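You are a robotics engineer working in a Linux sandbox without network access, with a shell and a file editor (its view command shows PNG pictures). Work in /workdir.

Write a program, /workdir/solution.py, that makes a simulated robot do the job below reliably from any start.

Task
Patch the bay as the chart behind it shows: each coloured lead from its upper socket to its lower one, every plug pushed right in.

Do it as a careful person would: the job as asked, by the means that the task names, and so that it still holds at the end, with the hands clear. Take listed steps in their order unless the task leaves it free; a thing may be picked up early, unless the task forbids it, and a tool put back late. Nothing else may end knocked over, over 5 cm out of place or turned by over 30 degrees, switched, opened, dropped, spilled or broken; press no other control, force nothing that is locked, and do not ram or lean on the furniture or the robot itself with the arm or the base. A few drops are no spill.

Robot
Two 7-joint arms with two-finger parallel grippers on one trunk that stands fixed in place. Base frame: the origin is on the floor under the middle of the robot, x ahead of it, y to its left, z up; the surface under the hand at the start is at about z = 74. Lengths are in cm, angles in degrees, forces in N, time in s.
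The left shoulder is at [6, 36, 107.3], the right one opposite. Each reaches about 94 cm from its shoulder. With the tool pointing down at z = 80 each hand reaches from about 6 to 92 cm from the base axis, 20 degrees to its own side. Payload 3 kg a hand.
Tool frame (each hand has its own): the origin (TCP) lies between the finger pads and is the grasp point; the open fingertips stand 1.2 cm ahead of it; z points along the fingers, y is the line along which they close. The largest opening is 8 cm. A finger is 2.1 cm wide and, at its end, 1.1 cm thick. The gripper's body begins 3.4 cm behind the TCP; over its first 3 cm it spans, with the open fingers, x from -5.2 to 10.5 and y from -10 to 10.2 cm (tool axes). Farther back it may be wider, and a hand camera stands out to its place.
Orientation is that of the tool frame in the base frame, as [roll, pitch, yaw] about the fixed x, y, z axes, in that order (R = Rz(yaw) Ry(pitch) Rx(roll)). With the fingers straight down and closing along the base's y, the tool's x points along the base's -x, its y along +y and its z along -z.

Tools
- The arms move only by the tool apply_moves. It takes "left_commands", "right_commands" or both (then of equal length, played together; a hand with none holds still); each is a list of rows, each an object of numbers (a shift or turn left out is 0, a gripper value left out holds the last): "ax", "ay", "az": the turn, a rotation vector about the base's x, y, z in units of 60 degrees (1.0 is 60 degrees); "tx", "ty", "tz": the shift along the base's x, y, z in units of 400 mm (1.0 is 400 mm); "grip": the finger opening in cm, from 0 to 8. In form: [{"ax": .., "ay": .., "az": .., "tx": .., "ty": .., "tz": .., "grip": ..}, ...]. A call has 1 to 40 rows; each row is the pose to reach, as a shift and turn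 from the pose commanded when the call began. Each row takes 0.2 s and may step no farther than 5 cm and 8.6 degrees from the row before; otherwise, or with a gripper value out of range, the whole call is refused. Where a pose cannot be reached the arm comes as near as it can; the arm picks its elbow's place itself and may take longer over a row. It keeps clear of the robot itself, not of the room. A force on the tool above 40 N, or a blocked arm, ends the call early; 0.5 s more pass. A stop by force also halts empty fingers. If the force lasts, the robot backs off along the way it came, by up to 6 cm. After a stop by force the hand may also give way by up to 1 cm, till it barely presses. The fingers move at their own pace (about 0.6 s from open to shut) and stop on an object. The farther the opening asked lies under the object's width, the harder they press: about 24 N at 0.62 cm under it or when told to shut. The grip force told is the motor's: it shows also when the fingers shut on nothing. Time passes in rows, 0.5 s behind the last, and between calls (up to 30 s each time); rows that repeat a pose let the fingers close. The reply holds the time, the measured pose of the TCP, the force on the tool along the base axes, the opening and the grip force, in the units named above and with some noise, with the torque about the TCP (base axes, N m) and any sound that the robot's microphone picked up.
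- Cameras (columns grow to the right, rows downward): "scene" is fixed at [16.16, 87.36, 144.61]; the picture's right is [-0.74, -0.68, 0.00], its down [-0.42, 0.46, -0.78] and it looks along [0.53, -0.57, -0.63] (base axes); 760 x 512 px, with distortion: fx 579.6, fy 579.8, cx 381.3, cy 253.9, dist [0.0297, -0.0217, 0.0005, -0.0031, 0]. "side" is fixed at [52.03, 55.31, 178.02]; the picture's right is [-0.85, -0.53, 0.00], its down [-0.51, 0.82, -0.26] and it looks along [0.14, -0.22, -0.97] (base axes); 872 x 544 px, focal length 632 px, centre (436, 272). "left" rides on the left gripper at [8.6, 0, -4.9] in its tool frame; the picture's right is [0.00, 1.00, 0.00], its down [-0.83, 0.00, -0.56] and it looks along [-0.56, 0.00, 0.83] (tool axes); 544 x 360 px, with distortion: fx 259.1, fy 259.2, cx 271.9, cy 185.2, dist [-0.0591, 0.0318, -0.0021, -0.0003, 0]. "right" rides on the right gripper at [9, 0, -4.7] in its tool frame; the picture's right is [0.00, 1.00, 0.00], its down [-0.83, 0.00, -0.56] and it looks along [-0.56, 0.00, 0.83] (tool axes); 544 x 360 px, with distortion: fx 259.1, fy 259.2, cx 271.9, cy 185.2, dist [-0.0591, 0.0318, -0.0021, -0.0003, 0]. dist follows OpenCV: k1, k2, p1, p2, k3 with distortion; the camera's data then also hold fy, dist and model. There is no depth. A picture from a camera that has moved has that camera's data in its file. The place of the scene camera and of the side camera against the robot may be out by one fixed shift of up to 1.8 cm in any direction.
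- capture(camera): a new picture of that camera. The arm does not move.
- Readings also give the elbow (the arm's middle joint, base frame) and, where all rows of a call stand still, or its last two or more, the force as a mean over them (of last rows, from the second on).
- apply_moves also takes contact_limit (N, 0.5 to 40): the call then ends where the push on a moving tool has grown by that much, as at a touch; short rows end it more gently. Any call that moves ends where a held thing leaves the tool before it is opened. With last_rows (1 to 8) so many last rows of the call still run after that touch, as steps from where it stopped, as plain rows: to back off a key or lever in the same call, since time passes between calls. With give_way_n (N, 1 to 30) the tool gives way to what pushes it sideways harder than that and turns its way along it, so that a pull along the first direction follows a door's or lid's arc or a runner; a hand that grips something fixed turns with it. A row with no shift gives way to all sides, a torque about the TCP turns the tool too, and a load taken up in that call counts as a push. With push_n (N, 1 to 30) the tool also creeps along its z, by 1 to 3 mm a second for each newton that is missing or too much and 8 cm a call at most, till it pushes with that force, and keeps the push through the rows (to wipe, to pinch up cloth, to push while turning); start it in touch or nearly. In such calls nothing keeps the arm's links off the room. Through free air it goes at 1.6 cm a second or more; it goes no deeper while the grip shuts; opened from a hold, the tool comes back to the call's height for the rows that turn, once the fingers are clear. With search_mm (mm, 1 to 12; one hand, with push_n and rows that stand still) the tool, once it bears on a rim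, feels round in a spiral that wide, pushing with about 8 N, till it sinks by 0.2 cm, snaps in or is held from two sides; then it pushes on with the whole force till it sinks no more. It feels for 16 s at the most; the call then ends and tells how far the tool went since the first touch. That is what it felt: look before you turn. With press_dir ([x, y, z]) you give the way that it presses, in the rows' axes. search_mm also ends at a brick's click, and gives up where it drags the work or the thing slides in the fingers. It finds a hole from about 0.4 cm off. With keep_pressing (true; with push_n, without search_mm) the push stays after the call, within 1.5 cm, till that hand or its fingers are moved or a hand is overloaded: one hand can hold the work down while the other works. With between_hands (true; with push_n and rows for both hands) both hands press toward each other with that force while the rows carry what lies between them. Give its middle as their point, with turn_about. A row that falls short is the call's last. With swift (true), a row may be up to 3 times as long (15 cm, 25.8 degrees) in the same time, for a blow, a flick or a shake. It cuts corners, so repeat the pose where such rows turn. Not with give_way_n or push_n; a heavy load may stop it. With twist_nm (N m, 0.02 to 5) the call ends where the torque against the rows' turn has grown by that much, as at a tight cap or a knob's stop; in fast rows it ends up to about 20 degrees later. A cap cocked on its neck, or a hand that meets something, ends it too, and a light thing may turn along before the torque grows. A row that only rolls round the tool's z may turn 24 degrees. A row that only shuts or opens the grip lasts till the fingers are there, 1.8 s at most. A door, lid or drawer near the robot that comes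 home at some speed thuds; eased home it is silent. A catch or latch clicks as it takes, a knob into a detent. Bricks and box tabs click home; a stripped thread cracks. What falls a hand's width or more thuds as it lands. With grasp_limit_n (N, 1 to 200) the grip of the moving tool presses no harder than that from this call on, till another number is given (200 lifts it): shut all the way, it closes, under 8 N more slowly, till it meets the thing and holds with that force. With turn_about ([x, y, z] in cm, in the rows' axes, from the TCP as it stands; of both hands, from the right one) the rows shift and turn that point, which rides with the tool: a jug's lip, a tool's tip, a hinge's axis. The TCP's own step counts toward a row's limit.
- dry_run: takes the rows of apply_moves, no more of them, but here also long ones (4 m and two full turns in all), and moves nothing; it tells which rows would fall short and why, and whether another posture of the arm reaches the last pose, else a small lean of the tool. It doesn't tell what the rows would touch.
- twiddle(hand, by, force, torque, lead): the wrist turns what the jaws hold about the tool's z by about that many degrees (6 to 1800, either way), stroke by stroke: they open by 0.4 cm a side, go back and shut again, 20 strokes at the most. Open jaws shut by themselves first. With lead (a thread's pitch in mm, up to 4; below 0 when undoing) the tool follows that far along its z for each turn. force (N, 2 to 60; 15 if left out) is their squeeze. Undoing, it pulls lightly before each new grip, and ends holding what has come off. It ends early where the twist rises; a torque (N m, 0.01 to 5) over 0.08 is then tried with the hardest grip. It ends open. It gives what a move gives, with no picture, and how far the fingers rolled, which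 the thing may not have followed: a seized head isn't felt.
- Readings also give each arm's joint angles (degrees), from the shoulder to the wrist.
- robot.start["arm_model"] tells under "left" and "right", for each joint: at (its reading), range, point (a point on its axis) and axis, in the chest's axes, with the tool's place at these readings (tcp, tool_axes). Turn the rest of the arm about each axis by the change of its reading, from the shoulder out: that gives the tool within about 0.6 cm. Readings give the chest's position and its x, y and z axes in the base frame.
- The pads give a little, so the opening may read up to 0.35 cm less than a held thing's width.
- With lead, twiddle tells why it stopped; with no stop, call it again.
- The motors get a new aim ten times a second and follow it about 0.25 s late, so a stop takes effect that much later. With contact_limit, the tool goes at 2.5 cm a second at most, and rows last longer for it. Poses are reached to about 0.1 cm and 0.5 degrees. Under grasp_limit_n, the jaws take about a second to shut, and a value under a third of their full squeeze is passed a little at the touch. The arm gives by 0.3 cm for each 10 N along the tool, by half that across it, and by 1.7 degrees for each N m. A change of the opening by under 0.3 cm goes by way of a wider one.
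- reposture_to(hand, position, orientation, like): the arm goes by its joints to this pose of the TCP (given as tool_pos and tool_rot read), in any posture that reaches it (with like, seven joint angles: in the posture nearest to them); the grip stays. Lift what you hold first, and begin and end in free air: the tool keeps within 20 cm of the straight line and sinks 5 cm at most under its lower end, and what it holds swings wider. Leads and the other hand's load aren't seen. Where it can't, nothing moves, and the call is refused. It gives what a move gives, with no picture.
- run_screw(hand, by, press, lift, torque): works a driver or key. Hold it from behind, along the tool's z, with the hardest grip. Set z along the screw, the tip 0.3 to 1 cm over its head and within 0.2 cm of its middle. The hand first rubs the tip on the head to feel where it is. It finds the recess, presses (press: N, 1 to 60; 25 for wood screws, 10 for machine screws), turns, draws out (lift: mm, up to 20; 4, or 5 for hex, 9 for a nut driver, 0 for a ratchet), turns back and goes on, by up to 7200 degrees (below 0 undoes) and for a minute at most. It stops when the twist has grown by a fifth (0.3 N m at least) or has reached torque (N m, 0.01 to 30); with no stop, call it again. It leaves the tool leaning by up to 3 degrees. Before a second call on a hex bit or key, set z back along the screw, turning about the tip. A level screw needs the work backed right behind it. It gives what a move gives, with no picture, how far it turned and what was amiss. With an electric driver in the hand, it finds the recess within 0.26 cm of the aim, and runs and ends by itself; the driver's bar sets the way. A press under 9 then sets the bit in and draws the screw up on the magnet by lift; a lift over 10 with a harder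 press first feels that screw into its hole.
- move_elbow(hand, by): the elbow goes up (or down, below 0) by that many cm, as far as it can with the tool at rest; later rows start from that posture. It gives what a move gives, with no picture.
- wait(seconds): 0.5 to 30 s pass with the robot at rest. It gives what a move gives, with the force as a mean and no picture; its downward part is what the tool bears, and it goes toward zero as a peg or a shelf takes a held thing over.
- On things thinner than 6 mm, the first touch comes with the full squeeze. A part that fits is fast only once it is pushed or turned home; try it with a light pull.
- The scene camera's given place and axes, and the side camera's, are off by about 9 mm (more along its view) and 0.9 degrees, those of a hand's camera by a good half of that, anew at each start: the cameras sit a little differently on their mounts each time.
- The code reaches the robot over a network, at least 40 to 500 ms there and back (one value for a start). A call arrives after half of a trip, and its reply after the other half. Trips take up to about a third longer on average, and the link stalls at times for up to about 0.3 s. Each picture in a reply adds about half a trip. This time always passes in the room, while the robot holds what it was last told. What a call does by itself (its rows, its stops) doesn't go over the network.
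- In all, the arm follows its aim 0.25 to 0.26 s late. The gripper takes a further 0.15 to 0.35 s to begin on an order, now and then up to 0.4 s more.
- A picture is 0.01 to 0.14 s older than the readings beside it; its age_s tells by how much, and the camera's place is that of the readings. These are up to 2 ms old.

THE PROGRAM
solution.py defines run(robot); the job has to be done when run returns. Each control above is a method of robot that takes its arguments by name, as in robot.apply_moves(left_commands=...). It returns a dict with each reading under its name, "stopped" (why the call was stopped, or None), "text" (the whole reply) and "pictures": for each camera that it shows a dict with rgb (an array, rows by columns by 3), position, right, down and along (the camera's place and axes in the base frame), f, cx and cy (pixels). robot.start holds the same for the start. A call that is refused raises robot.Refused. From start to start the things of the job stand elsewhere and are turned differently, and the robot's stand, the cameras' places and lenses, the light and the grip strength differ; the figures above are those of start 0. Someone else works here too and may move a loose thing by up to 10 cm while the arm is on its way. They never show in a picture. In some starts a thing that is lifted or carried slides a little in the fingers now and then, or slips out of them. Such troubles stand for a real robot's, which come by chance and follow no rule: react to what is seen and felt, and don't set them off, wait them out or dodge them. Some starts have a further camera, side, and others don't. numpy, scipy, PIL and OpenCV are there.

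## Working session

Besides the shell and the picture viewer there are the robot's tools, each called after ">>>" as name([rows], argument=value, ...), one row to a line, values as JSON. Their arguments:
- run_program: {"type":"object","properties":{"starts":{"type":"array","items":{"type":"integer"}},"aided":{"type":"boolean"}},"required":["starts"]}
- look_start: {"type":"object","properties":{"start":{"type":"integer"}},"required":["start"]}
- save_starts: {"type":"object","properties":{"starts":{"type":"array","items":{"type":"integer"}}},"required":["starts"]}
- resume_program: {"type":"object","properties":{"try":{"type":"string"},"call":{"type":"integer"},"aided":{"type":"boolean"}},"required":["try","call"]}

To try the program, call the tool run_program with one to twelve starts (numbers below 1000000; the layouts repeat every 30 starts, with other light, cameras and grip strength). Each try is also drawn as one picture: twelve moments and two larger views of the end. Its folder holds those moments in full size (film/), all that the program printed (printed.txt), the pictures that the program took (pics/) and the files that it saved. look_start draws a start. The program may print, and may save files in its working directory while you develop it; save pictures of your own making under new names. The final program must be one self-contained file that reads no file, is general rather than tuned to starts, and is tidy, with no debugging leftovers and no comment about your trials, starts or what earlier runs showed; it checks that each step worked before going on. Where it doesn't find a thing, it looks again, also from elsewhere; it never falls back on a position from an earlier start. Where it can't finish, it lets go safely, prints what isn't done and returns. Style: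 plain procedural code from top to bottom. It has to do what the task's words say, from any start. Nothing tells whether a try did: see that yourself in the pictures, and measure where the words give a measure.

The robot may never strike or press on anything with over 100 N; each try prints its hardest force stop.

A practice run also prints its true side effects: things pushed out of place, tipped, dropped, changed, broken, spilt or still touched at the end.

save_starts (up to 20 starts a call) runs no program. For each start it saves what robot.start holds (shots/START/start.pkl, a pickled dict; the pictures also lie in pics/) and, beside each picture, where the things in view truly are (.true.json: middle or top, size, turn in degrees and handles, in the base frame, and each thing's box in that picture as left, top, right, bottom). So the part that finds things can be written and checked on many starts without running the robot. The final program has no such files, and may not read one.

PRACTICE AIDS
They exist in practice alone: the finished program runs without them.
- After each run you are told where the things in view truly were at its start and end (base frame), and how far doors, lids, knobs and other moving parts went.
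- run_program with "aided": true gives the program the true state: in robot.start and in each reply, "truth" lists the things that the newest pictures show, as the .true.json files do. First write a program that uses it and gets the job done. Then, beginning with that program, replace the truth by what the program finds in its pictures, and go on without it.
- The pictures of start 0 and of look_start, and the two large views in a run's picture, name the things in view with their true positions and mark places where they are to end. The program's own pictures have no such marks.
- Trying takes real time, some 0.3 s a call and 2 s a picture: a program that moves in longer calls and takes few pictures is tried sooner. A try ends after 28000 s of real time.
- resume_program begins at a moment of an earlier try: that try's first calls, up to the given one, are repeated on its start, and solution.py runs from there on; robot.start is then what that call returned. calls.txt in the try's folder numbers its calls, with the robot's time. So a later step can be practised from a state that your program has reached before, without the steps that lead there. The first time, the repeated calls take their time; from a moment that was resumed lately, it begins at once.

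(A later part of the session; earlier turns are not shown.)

```bash
cd /workdir; sed -n 520,880p solution.py
```

```text
        sight = rays(view, pixels)
        depths = (heights - view['position'][2]) / sight[:, 2:]
        places = view['position'] + depths[..., None] * sight[:, None]
        total, count = 0, 0
        for other, image in zip(job.views[:number] + job.views[number + 1:], soft[:number] + soft[number + 1:]):
            pixels = project(other, places)
            seen = in_sight(other, pixels)
            total = total + seen * np.minimum(sample(image, pixels) / soft[number][i, j, None], 1)
            count = count + seen
        agreement = total / np.maximum(count, 1)
        best = np.arange(len(i)), (agreement - 0.03 * heights - 0.2 / np.maximum(count, 1)).argmax(1)
        found = np.c_[places[best], (thick[i, j] - 1) * depths[best] / view['f']]
        alone = np.c_[places[:, 0], found[:, 3]][count[:, 0] == 0]
        points += [found[(agreement[best] > 0.68) & (count[:, 0] > 0)], alone]
    points = np.vstack(points)
    points = points[on_map(job, job.table, points[:, :3]) & (beside_bay(points) > 1.6 + 0.3 * points[:, 2])]
    points = points[np.unique((points[:, :3] / 0.4).round(), axis=0, return_index=True)[1]]
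    pieces = connected_components(cdist(points[:, :3], points[:, :3]) < 1.6)[1]
    return points[(np.bincount(pieces)[pieces] >= 10) | (points[:, 3] > 0.45)]


def pin_score(maps, plug):
    """How much more it looks like metal, grey but unlike the barrel, before a plug pose than behind it."""
    along, across = np.meshgrid([-2.6, -2.2, -1.8, -0.8, 0, 0.8, 1.8, 2.2, 2.6], [-0.15, 0, 0.15])
    points = plug[:3] + along[..., None] * direction(plug[3], plug[4]) + across[..., None] * direction(plug[3] + 90)
    colours = np.log([sample(view['rgb'], project(view, points)) + 10.0 for view, _ in maps])
    unlike = np.linalg.norm(colours - np.median(colours[:, :, 3:6], (1, 2), keepdims=True), axis=3)
    metal = np.minimum(unlike, 1) * np.clip((0.55 - np.ptp(colours, axis=3)) / 0.25, 0, 1)
    return metal[..., 6:].mean() - metal[..., :3].mean()


def loose_plugs(job, lead):
    """The poses of a lead's plugs that are in no socket, as far as they show."""
    missing = sum(socket not in job.plugged for socket in sockets_of(job, lead))
    taken = [SOCKETS[socket] - (2, 0, 0) for socket in sockets_of(job, lead) if socket in job.plugged]
    points = job.traces[lead][job.traces[lead][:, 3] > 0.3, :3]
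    least = 0.62 - 0.04 * min(job.failures[list(sockets_of(job, lead))].max(), 4)
    guesses, plugs = [], []
    for point in points[np.unique((points[:, :2] / 0.8).round(), axis=0, return_index=True)[1]] if missing else []:
        maps = nearest_maps(job, lead, point)
        fan = np.array([np.r_[point[:2], max(point[2], RADIUS), yaw, 0] for yaw in range(0, 180, 15)])
        scores = sum((plug_score(view, mask, fan, 0.4) for view, mask in maps), np.zeros(len(fan))) / max(len(maps), 1)
        guesses.append((scores.max(), fan[scores.argmax()], maps))
    for likeness, guess, maps in sorted(guesses, key=lambda guess: -guess[0])[:12]:
        if likeness < 0.2 or len(plugs) == missing or any(np.linalg.norm(guess[:3] - other) < 1.4 for other in taken):
            continue
        fitted = [fit_plug(maps, guess + (0, 0, 0, flip, 0), (0.35, 0.35, 0.35, 12, 8)) for flip in (0, 180)]
        scores = [score + 0.2 * pin_score(maps, plug) for plug, score in fitted]
        plug, score = fitted[np.argmax(scores)][0], max(scores)
        if score > least and all(np.linalg.norm(plug[:3] - other) > 1.1 for other in taken):
            plugs.append(np.r_[plug[:3], wrap(plug[3]), plug[4]])
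        taken.append(plug[:3])
    return plugs


def plug_in(job, socket):
    """The pose of the plug in a socket; it counts as right in unless it is clearly seen to stand out."""
    plugs = np.array([np.r_[SOCKETS[socket] - (BARREL / 2 + out) * direction(0, droop), 0, droop]
                      for out in np.arange(0, PIN - 0.4, 0.1) for droop in np.arange(0, 1 + 6 * out, 4)])
    maps = nearest_maps(job, lead_of(job, socket), plugs[0, :3])
    scores = sum((plug_score(view, mask, plugs, 0.2) for view, mask in maps), 0 * plugs[:, 0]) / max(len(maps), 1)
    return plugs[scores.argmax() if scores.max() > max(0.4, scores[0] + 0.15) else 0]


def survey(job):
    """Look over the whole table: where the leads lie, and whether the plugs are still in."""
    withdraw(job)
    stations = STATIONS if job.pose[1] > 0 else STATIONS[::-1]
    wander = rng.uniform(-1, 1, 3) * (2, 3, 1.5) * (job.misses > 0)
    pictures = [look(job, eye + wander * (eye[1] != 0), 0, tilt) for eye, tilt in stations]
    follow_bay(job, pictures[len(pictures) // 2])
    job.views = [placed(picture, job.bay, job.mount) for picture in pictures]
    if job.table is None:
        map_room(job)
    masks = [lead_masks(view, job.palette, 33) for view in job.views]
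    job.maps = [list(zip(job.views, of_lead)) for of_lead in zip(*masks)]
    job.traces = [trace_lead(job, lead) for lead in range(COLUMNS)]
    empty = {socket for view in job.views[1:-1] for socket in open_sockets(view, 0.4)}
    out = {socket: -plug_in(job, socket)[0] - BARREL / 2 for socket in job.plugged}
    job.plugged = {socket: home and out[socket] < 0.35 for socket, home in job.plugged.items()
                   if socket not in empty or (out[socket] > 1 and job.misses < 3)}
    job.plugs = [loose_plugs(job, lead) for lead in range(COLUMNS)]


# ---------------------------------------------------------------- planning

def sockets_of(job, lead):
    return job.lower[lead], COLUMNS + lead


def lead_of(job, socket):
    return socket - COLUMNS if socket >= COLUMNS else job.lower.index(socket)


def anchor_of(job, lead):
    """The socket that holds one end of the lead, or None."""
    return next((socket for socket in sockets_of(job, lead) if socket in job.plugged), None)


@functools.cache
def hand_outline():
    """Points on the gripper's body, the camera, the wrist and the fingers, in the tool frame."""
    body = [(side * min(x, 5.2 if abs(y) < 9 else 4), y, -back) for side in (-1, 1)
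            for y in np.linspace(-10.2, 10.2, 17)
            for x, back in ((0, 3.4), (2.5, 3.4), (3.5, 3.7), (4.4, 4.4), (5.2, 5.5), (5.2, 10))]
    camera = [(x, y, -back) for y in (-2, 0, 2) for x, back in ((7, 5), (8.9, 4.4), (10.5, 5.6), (10.5, 10))]
    wrist = [7 * direction(angle) - back * UP for angle in range(0, 360, 30) for back in (14, 22, 30)]
    fingers = [(x, side * y, z) for x in (-1, 1) for side in (-1, 1) for y, z in ((1, 1), (2.6, 1), (4, -1.5))]
    return np.array(body + camera + wrist + fingers, float)


def fits(job, pose):
    """Whether the arm reaches the pose with the hand clear of the room, the bay and the plugs in it."""
    turn = turn_of(pose)
    wrist = about_z(job.bay[3]).apply(pose[:3] - turn.apply(16 * UP)) + job.bay[:3]
    points = pose[:3] + turn.apply(hand_outline())
    ahead, left, _ = wrist - job.shoulder
    twist = pose[3] + job.bay[3] - np.degrees(np.arctan2(left, ahead))
    if not (25 < np.hypot(ahead, left) < 78 and -185 < twist < 135):
        return False
    if points[:, 2].min() < 0 or beside_bay(points).min() < 0.6 or on_map(job, job.blocked, points).any():
        return False
    near = points[points[:, 0] > -BARREL - RELIEF - 0.5]
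    return not any(((abs(near[:, 1] - y) < 1.4) & (near[:, 2] < z + 1)).any() for _, y, z in SOCKETS[list(job.plugged)])


def tip_depth(tilt):
    """How far the fingertips' lowest corner lies under the TCP."""
    return 1.2 * np.cos(np.radians(tilt)) + 1.05 * abs(np.sin(np.radians(tilt)))


def clutter(points, pose, opening):
    """The weight of the points that the fingers would meet on their way down to the pose."""
    along, across, _ = ((points[:, :3] - pose[:3]) @ about_z(pose[3]).as_matrix()).T
    radius = np.clip(points[:, 3], 0.15, RADIUS)
    overlap = points[:, 2] + RADIUS * (radius > 0.3) - pose[2] + tip_depth(pose[4])
    lean = 1.2 * np.sin(np.radians(pose[4]))
    inside = (abs(along - lean / 2) < 1.1 + lean / 2 + radius) & (abs(across) < opening / 2 + 1.1 + radius)
    return (inside * points[:, 4] * np.clip(0.7 + 4 * overlap, 0, 1)).sum()


def other_points(job, lead, middle, axis):
    """Points (x, y, z, radius, weight) on the leads about a place, but for this lead's on the line through it.

    A pin hinders the fingers most, and a cable that lies on the table least.
    """
    points = []
    for other, (trace, plugs) in enumerate(zip(job.traces, job.plugs)):
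        pins = [np.r_[plug[:3] + out * direction(*plug[3:]), 0.25, 1.5]
                for plug in plugs for out in np.arange(1.7, TIP, 0.5)]
        trace = np.vstack([np.c_[trace, np.where((trace[:, 3] > 0.3) | (trace[:, 2] > 0.55), 0.7, 0.5)]] + pins)
        apart = np.linalg.norm(np.cross((trace[:, :3] - middle) * (1, 1, 0.4), axis), axis=1) > 0.9
        points.append(trace[(apart | (other != lead)) & (np.linalg.norm(trace[:, :2] - middle[:2], axis=1) < 8)])
    return np.vstack(points)


def history(job, pose):
    """The cost of trying again where a grasp was tried before."""
    return 2.5 * sum(np.linalg.norm((pose - old) * (1, 1, 1, 0.05, 0.05)) < 2 for old in job.tried)


def pose_on(plug, tilt, skew, back, bite):
    """The hand pose that holds a plug back from its middle, with the tips so far under its axis."""
    rise = (tip_depth(tilt) - bite) * direction(plug[3], plug[4] + 90)
    x, y, z = plug[:3] - back * direction(plug[3], plug[4]) + rise
    tilt += plug[4] * np.cos(np.radians(skew))
    return hand_pose((x, y, max(z, tip_depth(tilt) + 0.08)), plug[3] + skew, tilt)


def cheapest(options):
    return min(filter(None, options), key=lambda option: option.cost, default=None)


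def best_grasp(job, lead, plug, choices):
    """The best of the choices (cost, style, opening) of holding a plug that there is room for, or None."""
    around = other_points(job, lead, plug[:3], direction(plug[3], plug[4]))
    options = []
    for cost, style, opening in choices:
        pose = pose_on(plug, *style)
        if fits(job, pose):
            cost += clutter(around, pose, opening) + history(job, pose)
            options.append(SimpleNamespace(cost=cost, pose=pose, opening=opening, style=style, plug=plug))
    return cheapest(options)


def plug_grasp(job, lead, plug, socket):
    """The best way to take a plug for a socket, or None.

    For the lower row the hand must lean well forward to keep its body off the bay. For the upper
    row a shallow bite will do, which leaves behind any cable that lies along the plug.
    """
    if socket < COLUMNS:
        holds, backs = ((0, 26, 0.55), (0.1, 22, 0.55)), (1.1,)
    else:
        holds, backs = ((0, 6, 0.38), (0.4, 17, 0.5), (0.6, 26, 0.55)), (0.5, -0.5, 1.0)
    choices = []
    for (cost, tilt, bite), skew, back, opening in itertools.product(holds, (0, -12, 12, -22, 22), backs, (3, 2.3)):
        if opening > 2.5 or skew == 0:
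            cost += 0.02 * abs(skew) + 0.3 * (back != backs[0]) + 0.2 * (opening < 2.5)
            choices.append((cost + 0.1 * max(abs(plug[4]) - 10, 0), (tilt, skew, back, bite), opening))
    return best_grasp(job, lead, plug, choices)


def shifting_grasp(job, lead, plug):
    """The best way to take a plug by its barrel or its pin only to move it into the open, or None."""
    holds = [(3, 0, 0, 2.4), (3, 0, -2.9, 1.4), (3.3, 0, -3.8, 1.4), (3.4, 0, -2.9, 0.9), (3.7, 0, -3.8, 0.9)]
    for side in (-1, 1):
        holds += [(3.8, 25 * side, 0, 3.2), (3.8, 25 * side, -3.3, 2.2), (4.5, 45 * side, -3.8, 3)]
    return best_grasp(job, lead, plug, [(cost + 0.02 * tilt + 0.005 * flip, (tilt, skew + flip, back, bite), opening)
                                        for cost, skew, back, opening in holds for flip in (0, 180)
                                        for tilt, bite in ((0, 0.38), (13, 0.45), (26, 0.55))])


def cable_grasp(job, lead):
    """The best way to take a lead by its cable near a loose plug, to move it into the open; or None."""
    points, anchor = job.traces[lead], anchor_of(job, lead)
    if not len(points):
        return None
    gaps = cdist(points[:, :3], points[:, :3])

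    def lengths_from(place):
        off = np.linalg.norm(points[:, :3] - place, axis=1)
        return off.min() + dijkstra(np.maximum(gaps, 3 * gaps - 2.4), indices=off.argmin())

    if job.plugs[lead]:
        lengths = np.min([lengths_from(plug[:3]) for plug in job.plugs[lead]], 0)
    elif anchor is not None:
        lengths = LEAD - lengths_from(SOCKETS[anchor] - (BARREL / 2, 0, 0))
    else:
        lengths = lengths_from(points[lengths_from(points[0, :3]).argmax(), :3])
    options = []
    for n in np.nonzero((lengths > 2.8) & (lengths < 20) & (points[:, 3] < 0.3))[0][::2]:
        near = np.linalg.norm(points[:, :2] - points[n, :2], axis=1) < 1.3
        middle = np.r_[points[near, :2].mean(0), np.median(points[near, 2])]
        offsets = (points[near, :3] - middle) * (1, 1, 0)
        extent, axes = np.linalg.eigh(offsets.T @ offsets)
        if near.sum() < 5 or extent[1] > 0.12 * extent[2]:
            continue
        axis = axes[:, 2] * (1 if offsets @ axes[:, 2] @ lengths[near] < 0 else -1)
        heading = np.degrees(np.arctan2(axis[1], axis[0]))
        around = other_points(job, lead, middle, axis)
        for flip, tilt in itertools.product((0, 180), (0, 12, 24)):
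            pose = hand_pose(np.r_[middle[:2], max(middle[2] - 1.2, 0.06) + tip_depth(tilt)], heading + flip, tilt)
            if fits(job, pose):
                cost = 3.3 + 0.2 * lengths[n] + 2 * (lengths[n] > 9) + 0.03 * tilt + 0.005 * flip
                cost += 2 * clutter(around, pose, 1.8) + history(job, pose)
                plug = np.r_[middle + lengths[n] * axis, heading, 0]
                options.append(SimpleNamespace(cost=cost, pose=pose, opening=1.8, style=None, plug=plug, middle=middle))
    return cheapest(options)


def crowding(job, leads, middle, yaw, ahead, behind, aside):
    """How much of these leads lies in a rectangle on the table; their plugs count most."""
    points = np.vstack([job.traces[lead] for lead in leads] + [[[99, 99, 0, 0]]])
    along, across, _ = about_z(-yaw).apply(points[:, :3] - middle).T
    inside = (along < ahead) & (along > -behind) & (abs(across) < aside)
    return (inside * np.where(points[:, 3] > 0.3, 0.2, 0.02) * (1 + points[:, 2] / 2)).sum()


def parking(job, lead, grasp, spots):
    """The hand pose that lays the grasped plug on the freest of the spots (cost, x, y, yaw), or None."""
    plug, pose, anchor = grasp.plug, grasp.pose, anchor_of(job, lead)
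    tilt = pose[4] - plug[4] * np.cos(np.radians(pose[3] - plug[3]))
    flip, reach = 180 * (abs(wrap(pose[3] - plug[3])) > 90), LEAD - length_behind(grasp)
    others = [other for other in range(COLUMNS) if other != lead]
    options = []
    for cost, x, y, yaw in spots:
        spot = np.array([x, y, RADIUS, yaw, 0])
        goal = hand_pose(np.r_[x, y, tip_depth(tilt) + 0.3] - reach * direction(yaw), yaw + flip, tilt)
        later = pose_on(spot, 26, 0, 1, 0.5)
        cost += crowding(job, others, spot[:3], yaw, 4, 4, 4) + 0.5 * crowding(job, others, spot[:3], yaw, 7, 8, 5.5)
        cost += history(job, later) + 0.005 * abs(goal[3] - pose[3]) + 2 * (abs(goal[3] - pose[3]) > 180)
        if anchor is not None:
            cost += max(np.linalg.norm(goal[:3] - SOCKETS[anchor]) + 3 - length_behind(grasp), 0)
        options.append((cost, goal, later))
    for _, goal, later in sorted(options, key=lambda option: option[0]):
        if fits(job, goal) and all(fits(job, shifted(later, (dx, dy, 0))) for dx in (0, 2) for dy in (-2.5, 2.5)):
            return goal
    return None


def curling_side(job, lead, plug):
    """To which side of a plug (1 left, -1 right) its lead bends; the cable keeps that bend."""
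    partners = [other for other in job.plugs[lead] if np.linalg.norm(other[:3] - plug[:3]) > 1]
    rest = np.array(partners) if len(partners) == 1 else job.traces[lead]
    return 1 if (rest[:, :3] - plug[:3]).sum(0) @ direction(plug[3] + 90) > 0 else -1


def length_behind(grasp):
    """How much of the lead lies between the fingers and the far plug's barrel."""
    return LEAD - (grasp.plug[:3] - grasp.pose[:3]) @ direction(grasp.plug[3])


def trailing_cost(job, leads, y, side):
    """The cost of laying a far end to one side of y: it should cross none of these leads, nor adjoin their plugs."""
    landing = np.array([-19, y + SWEEP * side, 0])
    gaps = [np.linalg.norm((plug[:3] - landing) * (1.3, 1, 0)) for lead in leads for plug in job.plugs[lead]]
    crossed = crowding(job, leads, landing - (0, 2.5 * side, 0), 90 * side, 8, 8, 4)
    return min(0.3 * crossed, 1) + sum(np.clip(0.7 * (7.5 - gap), 0, 2.5) for gap in gaps)


def between(y, ends, margin=0):
    return min(ends) - margin < y < max(ends) + margin


def ways_to_hold(job, lead):
    """(place, curling side, effort) for each plug of a free lead; if none shows, for its point nearest the bay."""
    holds = []
    for plug in job.plugs[lead]:
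        grasp = plug_grasp(job, lead, plug, job.lower[lead])
        holds.append((plug, curling_side(job, lead, plug), grasp.cost) if grasp and grasp.cost < 3 else (plug, 0, 5))
    return holds or [(point, 0, 5) for point in sorted(job.traces[lead], key=beside_bay)[:1]]


def finish_leads(job, plan):
    """Add to a plan each upper socket whose turn has come.

    The hand cannot work under a plug or just left of one, so an upper socket waits for the lower
    ones there. It also waits while the far end of another lead lies across that of its own.
    """
    unfilled, staying, loops = {job.lower[lead] for lead in plan.rest}, [], []
    for lead, leg, tip in reversed(plan.ends):
        covered = any(min(leg, tip) < max(end[1:]) and max(leg, tip) > min(end[1:]) for end in staying)
        if covered or unfilled & {lead - 1, lead}:
            staying.insert(0, (lead, leg, tip))
        else:
            plan.steps = plan.steps + [(COLUMNS + lead, 0)]
            loops.append((leg, SOCKETS[lead, 1]))
    for _, leg, _ in staying:
        plan.cost += 0.3 + sum(0.5 * between(leg, loop) + 0.3 * between(leg, loop, 1) for loop in loops)
    plan.ends, plan.loops = staying, plan.loops + loops
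    return plan


def start_lead(job, plan, lead, side, holds, crossings):
    """The plan with a lead put into its lower socket next, and its far end laid to this side."""
    socket, rest = job.lower[lead], plan.rest - {lead}
    leg = SOCKETS[socket, 1]
    tip = leg + (SWEEP + TIP) * side
    cost = plan.cost + 0.3 * (side * (socket - lead) < 0) + sum(crossings[lead, side, other] for other in rest)
    ways, spans = [7], plan.loops + [end[1:2] for end in plan.ends]
    for plug, curl, effort in holds[lead]:
        buried = plug[0] > -16 and any(between(plug[1], span, 2.5) for span in spans)
        ways.append(effort * (0.3 + 0.05 * len(rest)) + 4 * buried + (1.5 + job.failures[socket]) * (curl == -side))
        cost += buried
    for _, other_leg, other_tip in plan.ends:
        other_plug = other_tip - np.copysign(TIP, other_tip - other_leg)
        cost += np.clip(0.7 * (7.5 - abs(leg + SWEEP * side - other_plug)), 0, 3)
        cost += 5 * between(leg + SWEEP * side, (other_leg, other_tip)) + 0.5 * between(other_plug, (leg, tip))
    cost += sum(between(leg, loop) + 0.5 * between(leg, loop, 5) for loop in plan.loops)
    cost += min(ways) + 0.1 * job.failures[socket] * len(rest)
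    return finish_leads(job, SimpleNamespace(cost=cost, steps=plan.steps + [(socket, side)], rest=rest,
                                             ends=plan.ends + [(lead, leg, tip)], loops=plan.loops))


def next_step(job, wanted, retry):
    """The socket to fill next and, for a new lead, the side (1 left, -1 right) on which its far end is to lie.

    Orders and sides are searched for those that keep the far ends apart and bury few of the plugs
    still to come. A plan lists the y of each far end's socket and pin, and of each finished loop's ends.
    """
```

```bash
cd /workdir; sed -n 880,1253p solution.py
```

```text
    """
    waiting = frozenset(lead_of(job, socket) for socket in wanted if socket < COLUMNS)
    ends, loops = [], []
    for socket in filter(lambda socket: socket < COLUMNS, job.plugged):
        lead, leg = lead_of(job, socket), SOCKETS[socket, 1]
        if COLUMNS + lead in wanted:
            pins = [plug[1] + np.copysign(TIP, plug[1] - leg) for plug in job.plugs[lead]]
            ends.append((lead, leg, max(pins or [leg, *job.traces[lead][:, 1]], key=lambda y: abs(y - leg))))
        else:
            loops.append((leg, SOCKETS[lead, 1]))
    plans = [finish_leads(job, SimpleNamespace(cost=0, steps=[], rest=waiting, ends=ends, loops=loops))]
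    if plans[0].steps or not waiting:
        return min(plans[0].steps or [(wanted[0], 0)], key=lambda step: job.failures[step[0]] // 3)
    holds = {lead: ways_to_hold(job, lead) for lead in waiting}
    crossings = {(lead, side, other): trailing_cost(job, [other], SOCKETS[job.lower[lead], 1], side)
                 for lead, side, other in itertools.product(waiting, (1, -1), waiting)}
    openers = [lead for lead in waiting if job.lower[lead] == retry] or waiting
    for _ in waiting:
        options = [start_lead(job, plan, lead, side, holds, crossings) for plan in plans
                   for lead in (plan.rest if plan.steps else openers) for side in (1, -1)]
        kept = {}
        for plan in sorted(options, key=lambda plan: plan.cost):
            kept.setdefault(plan.rest, {}).setdefault(tuple(plan.ends), plan)
        plans = [plan for alike in kept.values() for plan in list(alike.values())[:6]]
    return plans[0].steps[0]


def astray(job, lead):
    """Whether a half plugged lead's far plug has come to lie where the loops of the other leads will cover it."""
    if anchor_of(job, lead) is None:
        return False
    if not job.plugs[lead]:
        return not (job.traces[lead][:, 0] < -15.5).any()
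    x, y, z = job.plugs[lead][0][:3]
    return (x > -13 and abs(y) < BAY_HALF_WIDTH + 4) or z > 2.5


# ---------------------------------------------------------------- handling

def hover(job, pose, opening):
    """Bring the open fingers to 4 cm over a pose, slowly where the walls may be near."""
    inner = np.r_[min(pose[0], -7), np.clip(pose[1], -26, 26), 22, pose[3:]]
    over = np.r_[pose[:2], 16, pose[3:]]
    turned = np.r_[-18, np.clip(pose[1], -20, 20), 24, pose[3:]]
    if not move(job, turned if abs(pose[3]) > 40 else job.pose, inner, grip=opening):
        return False
    if np.linalg.norm(over[:2] - inner[:2]) > 0 and not feel(job, over, step=0.5):
        return False
    return move(job, over, shifted(pose, 4 * UP), step=2)


def shut_on(job, least, most):
    """Shut the fingers; true if what they hold has a width between these, or else they open again."""
    job.width = set_grip(job, 0)
    if not least < job.width < most:
        set_grip(job, job.width + 1.2)
    return least < job.width < most


def holding(job):
    return abs(job.reply['left_opening'] - job.width) < 0.2 * job.width + 0.06


def take_plug(job, lead, grasp):
    """Look again from close by, and shut the fingers on the plug; true if it is held."""
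    maps = nearest_maps(job, lead, grasp.plug[:3])[:2]
    across = (grasp.plug[3] + 180) % 180 - 90
    eye = grasp.plug[:3] - 19 * direction(across, -56)
    if abs(across) < 50 and fits(job, camera_at(eye, across, 0)):
        view = placed(look(job, eye, across, 0), job.bay, job.mount)
        maps.append((view, lead_masks(view, job.palette, 19)[lead]))
    if not hover(job, grasp.pose, grasp.opening):
        return False
    view = placed(capture(job), job.bay, job.mount)
    close = view, lead_masks(view, job.palette, 12)[lead]
    plug, _ = fit_plug([close] + maps, grasp.plug, (0.15, 0.15, 0.15, 3, 4))
    score = plug_score(*close, plug[None], 0.2)[0]
    if score < 0.3:
        return False
    if abs(plug[2] - RADIUS) < 0.15 and abs(plug[4]) < 3:
        plug[2], plug[4] = RADIUS, 0
    pose = pose_on(plug, *grasp.style)
    if feel(job, shifted(pose, 1.5 * UP), shifted(pose, 0.5 * UP), step=0.3, limit=5):
        feel(job, pose, step=0.15, limit=5)
    by_pin = grasp.style[2] < -BARREL
    if job.pose[2] > pose[2] + 0.2:
        set_grip(job, 0.9 if by_pin else 1.8)
        feel(job, pose, step=0.2, limit=7)
    least, most = (0.1, 0.8) if by_pin else (1.05, 1.5)
    if job.pose[2] > pose[2] + grasp.style[3] - 0.1 or not shut_on(job, least, most):
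        return False
    job.hold = job.turn.inv().apply(plug[:3] - job.pose[:3]) * (1, 0, 1)
    job.lean = job.pose[4] - plug[4]
    return True


def take_cable(job, lead, grasp):
    """Look again from close by, and shut the fingers on the cable, lower down if need be; true if it is held."""
    if not hover(job, grasp.pose, grasp.opening):
        return False
    view = placed(capture(job), job.bay, job.mount)
    shifts = np.linspace(-0.8, 0.8, 17)[:, None] * direction(grasp.plug[3] + 90)
    line = grasp.middle + np.linspace(-0.8, 0.8, 9)[:, None] * direction(grasp.plug[3])
    mask = cv2.GaussianBlur(lead_masks(view, job.palette, 12)[lead], (0, 0), 2)
    seen = sample(mask, project(view, shifts[:, None] + line)).mean(1)
    if seen.max() < 0.5:
        return False
    pose = shifted(grasp.pose, shifts[seen.argmax()])
    lowest = tip_depth(pose[4]) + 0.06
    for z in np.arange(pose[2], lowest - 1.4, -1.5)[:3]:
        pose[2] = max(z, lowest)
        if feel(job, shifted(pose, 0.5 * UP), step=0.25, limit=3):
            feel(job, pose, step=0.1, limit=2)
        if job.pose[2] > pose[2] + 0.5:
            return False
        if shut_on(job, 0.12, 0.9):
            return True
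    return False


def with_plug_at(job, middle):
    """The hand pose that has the held plug level and square to the bay, with its barrel at this place."""
    pose = hand_pose(middle, 0, job.lean)
    return shifted(pose, -turn_of(pose).apply(job.hold))


def carry_lead(job, lead, grasp, goal):
    """Lift a whole lead, and bring the hand to the goal.

    The far plug is set down first, well back from the bay and to the side that the cable curls to.
    The hand then sinks along a curve that keeps the cable slack.
    """
    start, y = job.pose, goal[1] + 17 * curling_side(job, lead, grasp.plug)
    hanging = length_behind(grasp) + 1.5
    top = np.r_[front_edge(job, y) + 9.4, y, hanging, goal[3:]]
    over = np.clip(job.traces[lead][:, 1].mean(), -30, 30)
    risen = np.r_[np.clip(start[0], top[0], top[0] + 4), over, hanging + 4, start[3:]]
    curve = [np.r_[top[:2] + (goal[:2] - top[:2]) * np.sin(a),
                   goal[2] + (top[2] - goal[2]) * np.cos(a) * (1 - 0.5 * np.sin(2 * a)), goal[3:]]
             for a in np.radians([0, 11, 22, 34, 45, 56])]
    if not (carry(job, shifted(start, 8 * UP), risen) and move(job, shifted(top, 4 * UP), step=1.2)):
        return False
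    take_reading(job, job.robot.wait(seconds=3))
    return holding(job) and move(job, *curve, shifted(goal, 7 * UP), step=1.2) and feel(job, goal, step=0.5)


def carry_plug(job, goal):
    """Bring the second plug of a lead over the other leads, and the hand to the goal."""
    over = shifted(goal, (-2.5, 0, 3.5))
    for lift in (4, 7, 10):
        risen = shifted(job.pose, lift * UP)
        if all(fits(job, pose) for pose in np.linspace(risen, over, 8)):
            break
    return carry(job, risen, over) and feel(job, shifted(goal, 2 * UP), goal, step=0.5)


def start_pin(job, socket):
    """Put the pin into the socket as far as its spring; true if it is in.

    A pin that misses the hole feels for it, and one that jams askew is rocked while it is pushed.
    """
    at_face = with_plug_at(job, SOCKETS[socket] - (TIP, 0, 0))
    push = dict(push_n=8, press_dir=about_z(job.bay[3]).apply([1.0, 0, 0]).tolist())
    feel(job, shifted(at_face, (-0.4, 0, 0)), step=0.2, limit=5)
    feel(job, shifted(at_face, (-0.2, 0, 0)), shifted(at_face, (1.7, 0, 0)), step=0.2, limit=5)
    if holding(job) and job.pose[0] - at_face[0] < 1.55:
        play(job, [row(job)] * 5, **push)
    if holding(job) and job.pose[0] - at_face[0] < 0.7:
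        play(job, [row(job)] * 3, search_mm=8, **push)
    way = 1 if job.pose[2] > at_face[2] else -1
    for tilt in (3, 3, 3, -9, -3, -3):
        if holding(job) and 0.35 < job.pose[0] - at_face[0] < 1.45:
            mouth = about_z(job.bay[3]).apply(SOCKETS[socket] + (0.4, 0, 0) - job.pose[:3])
            play(job, [row(job, turn=(0, -way * tilt * min(part, 1), 0)) for part in (0.5, 1, 1, 1)],
                 turn_about=mouth.tolist(), **push)
    return holding(job) and job.pose[0] - at_face[0] > 1.25 and np.linalg.norm(job.pose[1:3] - at_face[1:3]) < 1.6


def push_home(job, socket):
    """With the fingers astride the relief, push on the barrel's shoulder; true if the plug is home."""
    behind = np.r_[SOCKETS[socket] + (HOME - 2, 0, 0.58), 0, PUSH_TILT]
    feel(job, shifted(behind, (0.2, 0, 0)))
    for _ in range(3):
        feel(job, behind)
        if set_grip(job, 0.85) < 1.05:
            break
        set_grip(job, 2.2)
        behind[0] -= 0.8
    snapped = False
    for force in (17, 24):
        feel(job, np.r_[HOME + 0.5, behind[1:]], step=0.2, limit=force)
        short, snapped = HOME - job.pose[0], snapped or 'snap' in job.reply['text']
        astride = job.reply['left_opening'] < 1.1 and job.pose[2] < behind[2] + 0.25
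        home = short < 0.2 if snapped else astride and -0.3 < short < 0.12
        if home or not astride:
            break
        move(job, shifted(job.pose, (-0.5, 0, 0)))
    if job.reply['left_opening'] > 1.1:
        set_grip(job, 2.2)
    move(job, np.r_[HOME - 1.5, job.pose[1:]], step=0.4, grip=2.2)
    return home


def let_go(job):
    """Lower whatever the fingers are shut on to the table, clear of the bay, and open them."""
    if job.reply['left_grip_force'] > 8:
        if job.reply['left_opening'] > 0.1 and job.pose[2] > tip_depth(job.pose[4]) + 0.5:
            move(job, np.r_[min(job.pose[0], -7.5), job.pose[1:]], step=0.7)
            feel(job, np.r_[job.pose[:2], tip_depth(job.pose[4]) + 0.3, job.pose[3:]], limit=4)
        set_grip(job, job.reply['left_opening'] + 1.4)


def draw_out(job, lead, grasp):
    """Pull a held cable away from its plug as far as its plugged end and the room allow; true if it came."""
    start, behind = shifted(job.pose, 3 * UP), length_behind(grasp)
    pulls = [(length, turn) for length in np.arange(1, LEAD - behind + 5 if astray(job, lead) else 4)
             for turn in (0, -30, 30, -60, 60)]
    for length, turn in sorted(pulls, key=lambda pull: -pull[0] * np.cos(np.radians(pull[1]))):
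        goal = shifted(start, -length * direction(grasp.plug[3] + turn))
        if (front_edge(job, goal[1]) + 3 < goal[0] < -8 and fits(job, goal)
                and np.linalg.norm(goal[:3] - SOCKETS[anchor_of(job, lead)]) < 0.85 * behind):
            return carry(job, shifted(start, -2 * UP), goal)
    return True


def park(job, lead, grasp):
    """Lay the held lead down with its plug in the open: a free lead as a whole, or else just this end."""
    plug, anchor = grasp.plug, anchor_of(job, lead)
    whole = anchor is None and abs(wrap(grasp.pose[3] - plug[3])) < 90
    if anchor is not None:
        job.plugged[anchor] = job.plugged.pop(anchor)  # the last in this list lies uppermost
        if grasp.style is None and not (draw_out(job, lead, grasp) and length_behind(grasp) > LEAD - 9):
            return
    if whole:
        side, others = curling_side(job, lead, plug), [other for other in range(COLUMNS) if other != lead]
        spots = [(0.02 * abs(y - plug[1]) + 0.5 * trailing_cost(job, others, y, side), x, y, 0)
                 for x in (-7, -9) for y in range(-36, 37, 2) if abs(y + 17 * side) < 40]
    else:
        spots = []
        for back, aside, yaw, side in itertools.product((4, 6, 8, 10), range(6, 21, 2), (80, 100, 120), (-1, 1)):
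            y = side * aside + (plug[1] - 13 * side if anchor is None else SOCKETS[anchor, 1])
            x = front_edge(job, y) + back
            cost = 0.06 * abs(aside - SWEEP) + 0.1 * abs(back - 6) + 0.01 * abs(yaw - 100)
            if abs(wrap(side * yaw - plug[3])) < 125:
                spots.append((cost, x, y, side * yaw))
    goal = parking(job, lead, grasp, spots)
    if goal is not None:
        start, ahead = job.pose, shifted(goal, 3 * UP + 1.5 * direction(goal[3] + plug[3] - grasp.pose[3]))
        if whole:
            arrived = carry_lead(job, lead, grasp, ahead)
        else:
            height = max(start[2] + 1, 7)
            arrived = carry(job, np.r_[start[:2], height, start[3:]], np.r_[ahead[:2], height, goal[3:]], ahead)
        if arrived:
            feel(job, goal, limit=4)


def plug_up(job, lead, grasp, socket):
    """Put the held plug into the socket before it and push it home, or else lay it down; true if it is home."""
    if holding(job) and start_pin(job, socket):
        set_grip(job, 2.2)
        job.plugged[socket] = push_home(job, socket)
        return job.plugged[socket]
    if holding(job):
        move(job, np.r_[min(job.pose[0], -7.5), job.pose[1:]], step=0.7)
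        park(job, lead, grasp)
    return False


def push_again(job, socket):
    """Push a plug that stands out; one that only hangs in the socket's mouth is taken and set in anew."""
    lead, plug = lead_of(job, socket), plug_in(job, socket)
    if plug[0] < -BARREL / 2 - 1.45:
        style = 26, 0, 1.1, 0.55
        grasp = SimpleNamespace(pose=pose_on(plug, *style), opening=2.6, style=style, plug=plug)
        if not take_plug(job, lead, grasp):
            return False
        del job.plugged[socket]
        return plug_up(job, lead, grasp, socket)
    pose = np.r_[SOCKETS[socket] + (HOME - 2.5, 0, 0.58), 0, PUSH_TILT]
    if hover(job, shifted(pose, (0, 0, 10 - pose[2])), 2.2):
        feel(job, pose)
        job.plugged[socket] = job.pose[2] < pose[2] + 1 and push_home(job, socket)
    return job.plugged[socket]


def shift_lead(job, lead, limit):
    """Move a lead's loose plug into the open, if there is a way to take it that costs under the limit."""
    grasp = cheapest([shifting_grasp(job, lead, plug) for plug in job.plugs[lead]] + [cable_grasp(job, lead)])
    if grasp is None or grasp.cost > limit:
        return False
    job.tried.append(grasp.pose)
    if (take_plug if grasp.style else take_cable)(job, lead, grasp):
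        park(job, lead, grasp)
    return True


def fill(job, socket, side):
    """Make one attempt at putting the right plug into a socket; true if it is home.

    A plug that cannot be taken well where it lies is only moved into the open.
    """
    lead = lead_of(job, socket)
    first, limit = anchor_of(job, lead) is None, 12 + 4 * job.failures[socket]
    grasp = cheapest(plug_grasp(job, lead, plug, socket) for plug in job.plugs[lead]
                     if not first or curling_side(job, lead, plug) != -side)
    cost = min(grasp.cost, limit) if grasp else limit
    if (cost > 3 and shift_lead(job, lead, cost)) or cost == limit:
        return False
    if not take_plug(job, lead, grasp):
        job.tried.append(grasp.pose)
        return False
    ready = with_plug_at(job, SOCKETS[socket] - (TIP + 1.3, 0, 0))
    if carry_lead(job, lead, grasp, ready) if first else carry_plug(job, ready):
        return plug_up(job, lead, grasp, socket)
    if holding(job):
        job.tried.append(grasp.pose)
        park(job, lead, grasp)
    return False


def clear_right_arm(job):
    """Take the idle arm back to its own side, out of the left one's way."""
    way = job.shoulder * (1, -1, 1) + (29, -4, 110) - job.reply['right_tool_pos']
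    count = int(np.linalg.norm(way) / 4) + 1
    rows = [row(job, way * (n + 1) / count) for n in range(count)]
    take_reading(job, job.robot.apply_moves(right_commands=rows))


def patch(job):
    """Fill socket after socket, looking the table over before each; returns what is not done."""
    retry = None
    while True:
        survey(job)
        undone = [socket for socket in range(2 * COLUMNS) if not job.plugged.get(socket)]
        wanted = [socket for socket in undone if job.failures[socket] < 12]
        if not wanted or job.failures.sum() > 45:
            return undone
        half_in = [socket for socket in wanted if socket in job.plugged]
        socket, side = (half_in[0], 0) if half_in else next_step(job, wanted, retry)
        strays = [other for other in wanted
                  if other != socket and job.failures[other] < 4 and astray(job, lead_of(job, other))]
        if half_in:
            done = push_again(job, socket)
        elif strays:
            socket, done = strays[0], False
            shift_lead(job, lead_of(job, socket), 12 + 4 * job.failures[socket])
        else:
            done = fill(job, socket, side)
        let_go(job)
        job.misses = 0 if done else job.misses + 1
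        job.failures[socket] += bool(half_in) or not done
        retry = socket if job.failures[socket] % 3 and not done else None


def run(robot):
    shoulder = np.add(robot.start['arm_model']['left']['point'][1], robot.start['chest position']) * (1, 1, 0)
    job = SimpleNamespace(robot=robot, shoulder=shoulder, bay=np.zeros(4), mount=np.zeros(6), pose=np.zeros(5),
                          first_view=None, table=None, plugged={}, tried=[], misses=0, width=2 * RADIUS,
                          failures=np.zeros(2 * COLUMNS, int))
    take_reading(job, robot.start)
    clear_right_arm(job)
    if not find_bay(job):
        print('Not done: the bay was not found, so nothing is patched.')
        return
    if not read_chart(job):
        print('Not done: the chart could not be read, so nothing is patched.')
        return
    undone = patch(job)
    for socket in undone:
        print(f'Not done: the {"lower" if socket < COLUMNS else "upper"} socket {socket % COLUMNS + 1} '
              'from the left has no plug pushed right in.')
    if not undone:
        print('The bay is patched as the chart shows.')
```

```bash
cd /workdir; cat tmp/build.py; ls runs; diff tmp/src.py solution.py | head -200
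```

```text
import sys,pickle,zlib,base64
s=open('/workdir/tmp/src.py').read()
if sys.argv[1:]==['final']:
    s=''.join(l for l in s.splitlines(True) if '#DBG' not in l)
elif sys.argv[1:]:
    s+='import zlib,base64\nSTATE=zlib.decompress(base64.b64decode(%r))\n'%base64.b64encode(zlib.compress(open('/workdir/'+sys.argv[1],'rb').read()))
open('/workdir/solution.py','w').write(s)
003_start0
004_start0
005_start6
006_start0
007_start0
008_start0
009_start0
010_start0
010_start12
010_start14
010_start19
010_start21
010_start23
010_start26
010_start3
011_start0
012_start0
013_start0
014_start0
014_start3
015_start0
015_start12
015_start14
015_start19
015_start21
015_start26
016_start19
018_start19
019_start1
019_start15
019_start19
019_start2
019_start20
019_start21
019_start26
019_start3
019_start4
019_start5
019_start6
019_start7
020_start6
021_start36
021_start38
021_start39
021_start40
021_start41
021_start42
021_start43
021_start44
021_start45
021_start46
021_start50
021_start51
022_start39
023_start60
023_start62
023_start65
023_start66
023_start69
023_start72
023_start73
023_start74
023_start75
023_start79
023_start80
023_start81
024_start102
024_start107
024_start108
024_start112
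024_start113
024_start114
024_start115
024_start116
024_start91
024_start93
024_start94
024_start97
025_start103
025_start104
025_start105
025_start109
025_start110
025_start111
025_start116
025_start117
025_start118
025_start119
025_start96
025_start99
026_start300
026_start307
026_start314
026_start321
026_start328
026_start335
026_start342
026_start349
026_start356
026_start363
026_start370
026_start377
027_start606
027_start639
027_start673
027_start705
027_start740
027_start751
027_start782
027_start814
027_start848
027_start881
027_start916
027_start948
028_start10009
028_start1012
028_start11001
028_start12015
028_start2003
028_start3024
028_start4015
028_start5007
028_start6029
028_start7002
028_start8024
028_start9017
029_start7002
029_start9017
030_start146449
030_start167187
030_start213203
030_start274402
030_start44763
030_start488853
030_start662868
030_start703064
030_start756052
030_start795519
030_start941305
030_start971439
031_start30000
031_start30032
031_start30063
031_start30095
031_start30127
031_start30159
031_start30192
031_start30224
031_start30257
031_start30288
031_start30319
031_start30351
10d9
< import pickle, sys  #DBG
42,48d40
< np.set_printoptions(precision=2, suppress=True, linewidth=200)  #DBG
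< def LOG(*a):  #DBG
<     with open('log.txt', 'a') as f: print(*a, file=f)  #DBG
< def TRUTH(job, r):  #DBG
<     with open('truth.pkl', 'ab') as f: pickle.dump(dict(clock=job.reply['clock'], who=sys._getframe(2).f_code.co_name, line=sys._getframe(2).f_lineno, truth=r.get('truth'), bay=job.bay, mount=job.mount, pose=job.pose, hold=getattr(job, 'hold', None), lean=getattr(job, 'lean', None), position=r['pictures']['left']['position']), f)  #DBG
< def SAVE(job, name):  #DBG
<     pickle.dump({k: v for k, v in vars(job).items() if k not in ('robot', 'reply', 'views', 'maps')}, open(name + '.pkl', 'wb'))  #DBG
105d96
<         LOG('  REFUSED', sys.exc_info()[1])  #DBG
107d97
<     r = job.reply; LOG(' ', r['clock'], sys._getframe(1).f_code.co_name, sys._getframe(2).f_code.co_name, job.pose, r['left_wrist_force'], r['left_opening'], r['left_grip_force'], options or '', r['stopped'] or '', r.get('heard', ''))  #DBG
129d118
<             LOG('  short of', part[-1])  #DBG
160d148
<     r = job.robot.capture(camera='left'); TRUTH(job, r); return r['pictures']['left']  #DBG
284d271
<     LOG('cal', x, [len(s) for s in sightings], np.median(abs(fit.fun)))  #DBG
374d360
<     LOG('   bay', bay - job.bay, round(float(scores.max()), 2))  #DBG
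583d568
<         LOG('   plug', lead, plug, round(float(likeness), 2), round(float(score), 2), round(float(pin_score(maps, plug)), 2))  #DBG
596d580
<     if plugs[scores.argmax(), 0] < -1.5 or scores.max() < 0.5: LOG('   out', socket, plugs[scores.argmax()], round(scores.max(), 2), round(scores[0], 2))  #DBG
614d597
<     LOG('survey', job.reply['clock'], 'unseen', sorted(set(range(16)) - empty - set(job.plugged)), 'emptied', empty & set(job.plugged), [len(t) for t in job.traces])  #DBG
921d903
<     LOG('  plan', round(plans[0].cost, 1), ' '.join('ROYGBVWP'[lead_of(job, s)] + ' lr'[side].strip() for s, side in plans[0].steps))  #DBG
975d956
<     LOG('  close', plug, plug - grasp.plug, round(score, 2))  #DBG
992d972
<     capture(job)  #DBG
1005d984
<     LOG('  close cable', round(float(seen.max()), 2), shifts[seen.argmax()])  #DBG
1064d1042
<     capture(job)  #DBG
1067d1044
<     LOG('  direct', job.pose - at_face)  #DBG
1070d1046
<         LOG('  pushed', job.pose - at_face)  #DBG
1073d1048
<     LOG('  pin', job.pose - at_face)  #DBG
1080,1081d1054
<             LOG('  rock', job.pose - at_face)  #DBG
<     capture(job)  #DBG
1101d1073
<         LOG('  home', socket, round(short, 2), snapped, home)  #DBG
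1154d1125
<     LOG('  park', plug, goal, whole)  #DBG
1168,1169d1138
<     if getattr(job, 'spoil', '') == 'f': job.spoil = ''; park(job, lead, grasp); return False  #DBG
<     if getattr(job, 'spoil', '') == 'h': job.spoil = ''; start_pin(job, socket); feel(job, with_plug_at(job, SOCKETS[socket] - (TIP - 1.15, 0, 0))); set_grip(job, 2.2); job.plugged[socket] = True; return True  #DBG
1200,1203d1168
<     kind = getattr(job, 'spoil', '')  #DBG
<     if kind == 'p': grasp = cheapest(best_grasp(job, lead, plug, [(3 + tilt / 50, (tilt, 0, -2.9, 0.45), 1.4) for tilt in (0, 13, 26)]) for plug in job.plugs[lead])  #DBG
<     if kind == 'c': grasp = cable_grasp(job, lead)  #DBG
<     LOG('  shift', grasp)  #DBG
1221,1223d1185
<     LOG('  option', grasp and vars(grasp))  #DBG
<     job.spoil = FORCE.pop(0) if FORCE else ''  #DBG
<     if job.spoil in ('p', 'c'): grasp = None  #DBG
1251d1212
<         SAVE(job, 'job%03d' % int(job.reply['clock']))  #DBG
1257d1217
<         if job.failures.sum() > MAXFAIL or job.reply['clock'] > MAXCLOCK: return undone  #DBG
1262d1221
<         LOG('STEP', job.reply['clock'], 'socket', socket, 'lead', lead_of(job, socket), 'side', side, 'strays', strays, 'half', half_in)  #DBG
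1271d1229
<         LOG('RESULT', done)  #DBG
1282d1239
<     if STATE: vars(job).update(pickle.loads(STATE)); take_reading(job, robot.start); print(patch(job)); return  #DBG
1292d1248
<     if undone: print('undone', undone); return  #DBG
1298d1253
< STATE = None; FORCE = []; MAXFAIL = 14; MAXCLOCK = 2600  #DBG
```

```bash
cd /workdir; ls -la --time-style=full-iso runs/031_start30192 | head -30; head -5 runs/031_start30192/calls.txt; awk '$0 ~ / (5[3-9][0-9]|6[0-9][0-9])\./' runs/031_start30192/calls.txt | head -80; for d in runs/029_* runs/031_* runs/030_start97* runs/028_start9017; do echo $d $(stat -c %y $d/calls.txt) $(wc -l < $d/calls.txt); done; nproc
```

```text
total 1564
drwxr-xr-x   4 agent agent    4096 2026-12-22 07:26:14.142695008 +0000 .
drwxr-xr-x 154 agent agent    4096 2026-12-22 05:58:42.102513999 +0000 ..
-rw-r--r--   1 agent agent   29128 1970-01-01 00:00:00.000000000 +0000 calls.txt
drwxr-xr-x   2 agent agent    4096 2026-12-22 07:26:13.870694998 +0000 film
-rw-r--r--   1 agent agent 1455377 1970-01-01 00:00:00.000000000 +0000 film.png
drwxr-xr-x   2 agent agent   24576 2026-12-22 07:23:30.827348760 +0000 pics
-rw-r--r--   1 agent agent     288 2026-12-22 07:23:34.930689520 +0000 printed.txt
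-rw-r--r--   1 agent agent   61994 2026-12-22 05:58:42.110829409 +0000 solution.py
1 2.4 s apply_moves
2 4.2 s apply_moves
3 4.3 s capture
4 6.5 s apply_moves
5 6.6 s capture
226 539.7 s apply_moves
227 539.8 s capture
228 543.8 s apply_moves
229 547.2 s apply_moves
230 549.2 s apply_moves
231 549.2 s capture
232 553.2 s apply_moves
233 554.5 s apply_moves
234 555.6 s apply_moves
235 569.2 s apply_moves
236 570.0 s apply_moves
237 575.4 s apply_moves
238 580.8 s apply_moves
239 584.0 s apply_moves
240 585.5 s apply_moves
241 587.5 s apply_moves
242 591.1 s apply_moves
243 591.2 s capture
244 593.0 s apply_moves
245 593.2 s capture
246 594.9 s apply_moves
247 595.0 s capture
248 596.9 s apply_moves
249 597.0 s capture
250 599.1 s apply_moves
251 599.2 s capture
252 611.3 s apply_moves
253 611.4 s capture
254 615.4 s apply_moves
255 618.0 s apply_moves
256 618.1 s capture
257 622.2 s apply_moves
258 623.6 s apply_moves
259 624.6 s apply_moves
260 634.8 s apply_moves
261 636.5 s apply_moves
262 637.3 s apply_moves
263 642.7 s apply_moves
264 648.1 s apply_moves
265 651.4 s apply_moves
266 653.0 s apply_moves
267 655.6 s apply_moves
268 658.6 s apply_moves
269 658.7 s capture
270 661.3 s apply_moves
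271 661.6 s capture
272 664.0 s apply_moves
273 664.1 s capture
274 665.9 s apply_moves
275 666.0 s capture
276 668.0 s apply_moves
277 668.1 s capture
278 681.5 s apply_moves
279 683.9 s apply_moves
280 684.0 s capture
281 688.7 s apply_moves
282 691.3 s apply_moves
283 694.7 s apply_moves
284 694.8 s capture
285 696.6 s apply_moves
286 696.7 s capture
287 698.6 s apply_moves
288 698.6 s capture
runs/029_start7002 1970-01-01 00:00:00.000000000 +0000 723
runs/029_start9017 1970-01-01 00:00:00.000000000 +0000 795
runs/031_start30000 1970-01-01 00:00:00.000000000 +0000 549
runs/031_start30032 1970-01-01 00:00:00.000000000 +0000 529
runs/031_start30063 1970-01-01 00:00:00.000000000 +0000 592
runs/031_start30095 1970-01-01 00:00:00.000000000 +0000 570
runs/031_start30127 1970-01-01 00:00:00.000000000 +0000 577
runs/031_start30159 1970-01-01 00:00:00.000000000 +0000 571
runs/031_start30192 1970-01-01 00:00:00.000000000 +0000 1237
runs/031_start30224 1970-01-01 00:00:00.000000000 +0000 599
runs/031_start30257 1970-01-01 00:00:00.000000000 +0000 560
runs/031_start30288 1970-01-01 00:00:00.000000000 +0000 605
runs/031_start30319 1970-01-01 00:00:00.000000000 +0000 552
runs/031_start30351 1970-01-01 00:00:00.000000000 +0000 751
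runs/030_start971439 1970-01-01 00:00:00.000000000 +0000 574
runs/028_start9017 1970-01-01 00:00:00.000000000 +0000 705
2
```

```bash
cd /workdir; cat tmp/pc.py; ls runs/031_start30192/pics | head -5; ls runs/031_start30192/pics | wc -l; cat runs/031_start30192/printed.txt; ls runs/029_start9017 | head -50
```

```text
# pc.py run t0 t1 [cols] [width] [crop]: the non-survey left pictures taken between two times
import sys,re,glob,cv2,numpy as np,json,os
run=sys.argv[1];t0,t1=float(sys.argv[2]),float(sys.argv[3])
cols=int(sys.argv[4]) if len(sys.argv)>4 else 3;W=int(sys.argv[5]) if len(sys.argv)>5 else 544
d=f'/workdir/runs/{run}'
calls={int(l.split()[0]):(float(l.split()[1]),l.split()[3]) for l in open(d+'/calls.txt')}
pics=sorted(glob.glob(d+'/pics/*_left.png'),key=lambda f:int(os.path.basename(f).split('_')[0]))[1:]
caps=[t for n,(t,k) in sorted(calls.items()) if k=='capture'][-len(pics):]
ims=[]
for t,f in zip(caps,pics):
    if t0<=t<=t1 and json.load(open(f[:-3]+'json'))['position'][2]<100:
        im=cv2.imread(f)
        if len(sys.argv)>6: x0,y0,x1,y1=map(int,sys.argv[6].split(','));im=im[y0:y1,x0:x1]
        im=cv2.resize(im,(W,W*im.shape[0]//im.shape[1]),interpolation=cv2.INTER_AREA if W<im.shape[1] else cv2.INTER_CUBIC)
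        cv2.putText(im,f'{t} {os.path.basename(f)[:-9]}',(3,14),0,0.5,(0,255,255),1);ims.append(im)
while len(ims)%cols: ims.append(ims[0]*0)
cv2.imwrite('/workdir/tmp/v.png',np.vstack([np.hstack(ims[i:i+cols]) for i in range(0,len(ims),cols)]))
000_left.json
000_left.png
000_right.json
000_right.png
000_scene.json
712
Not done: the lower socket 2 from the left has no plug pushed right in.
Not done: the lower socket 8 from the left has no plug pushed right in.
Not done: the upper socket 4 from the left has no plug pushed right in.
Not done: the upper socket 7 from the left has no plug pushed right in.
calls.txt
film
film.png
job023.pkl
job1070.pkl
job1114.pkl
job113.pkl
job1211.pkl
job1282.pkl
job1368.pkl
job1435.pkl
job1472.pkl
job1518.pkl
job1586.pkl
job1658.pkl
job1719.pkl
job186.pkl
job279.pkl
job369.pkl
job456.pkl
job524.pkl
job615.pkl
job697.pkl
job748.pkl
job797.pkl
job841.pkl
job911.pkl
job986.pkl
log.txt
pics
printed.txt
solution.py
truth.pkl
```

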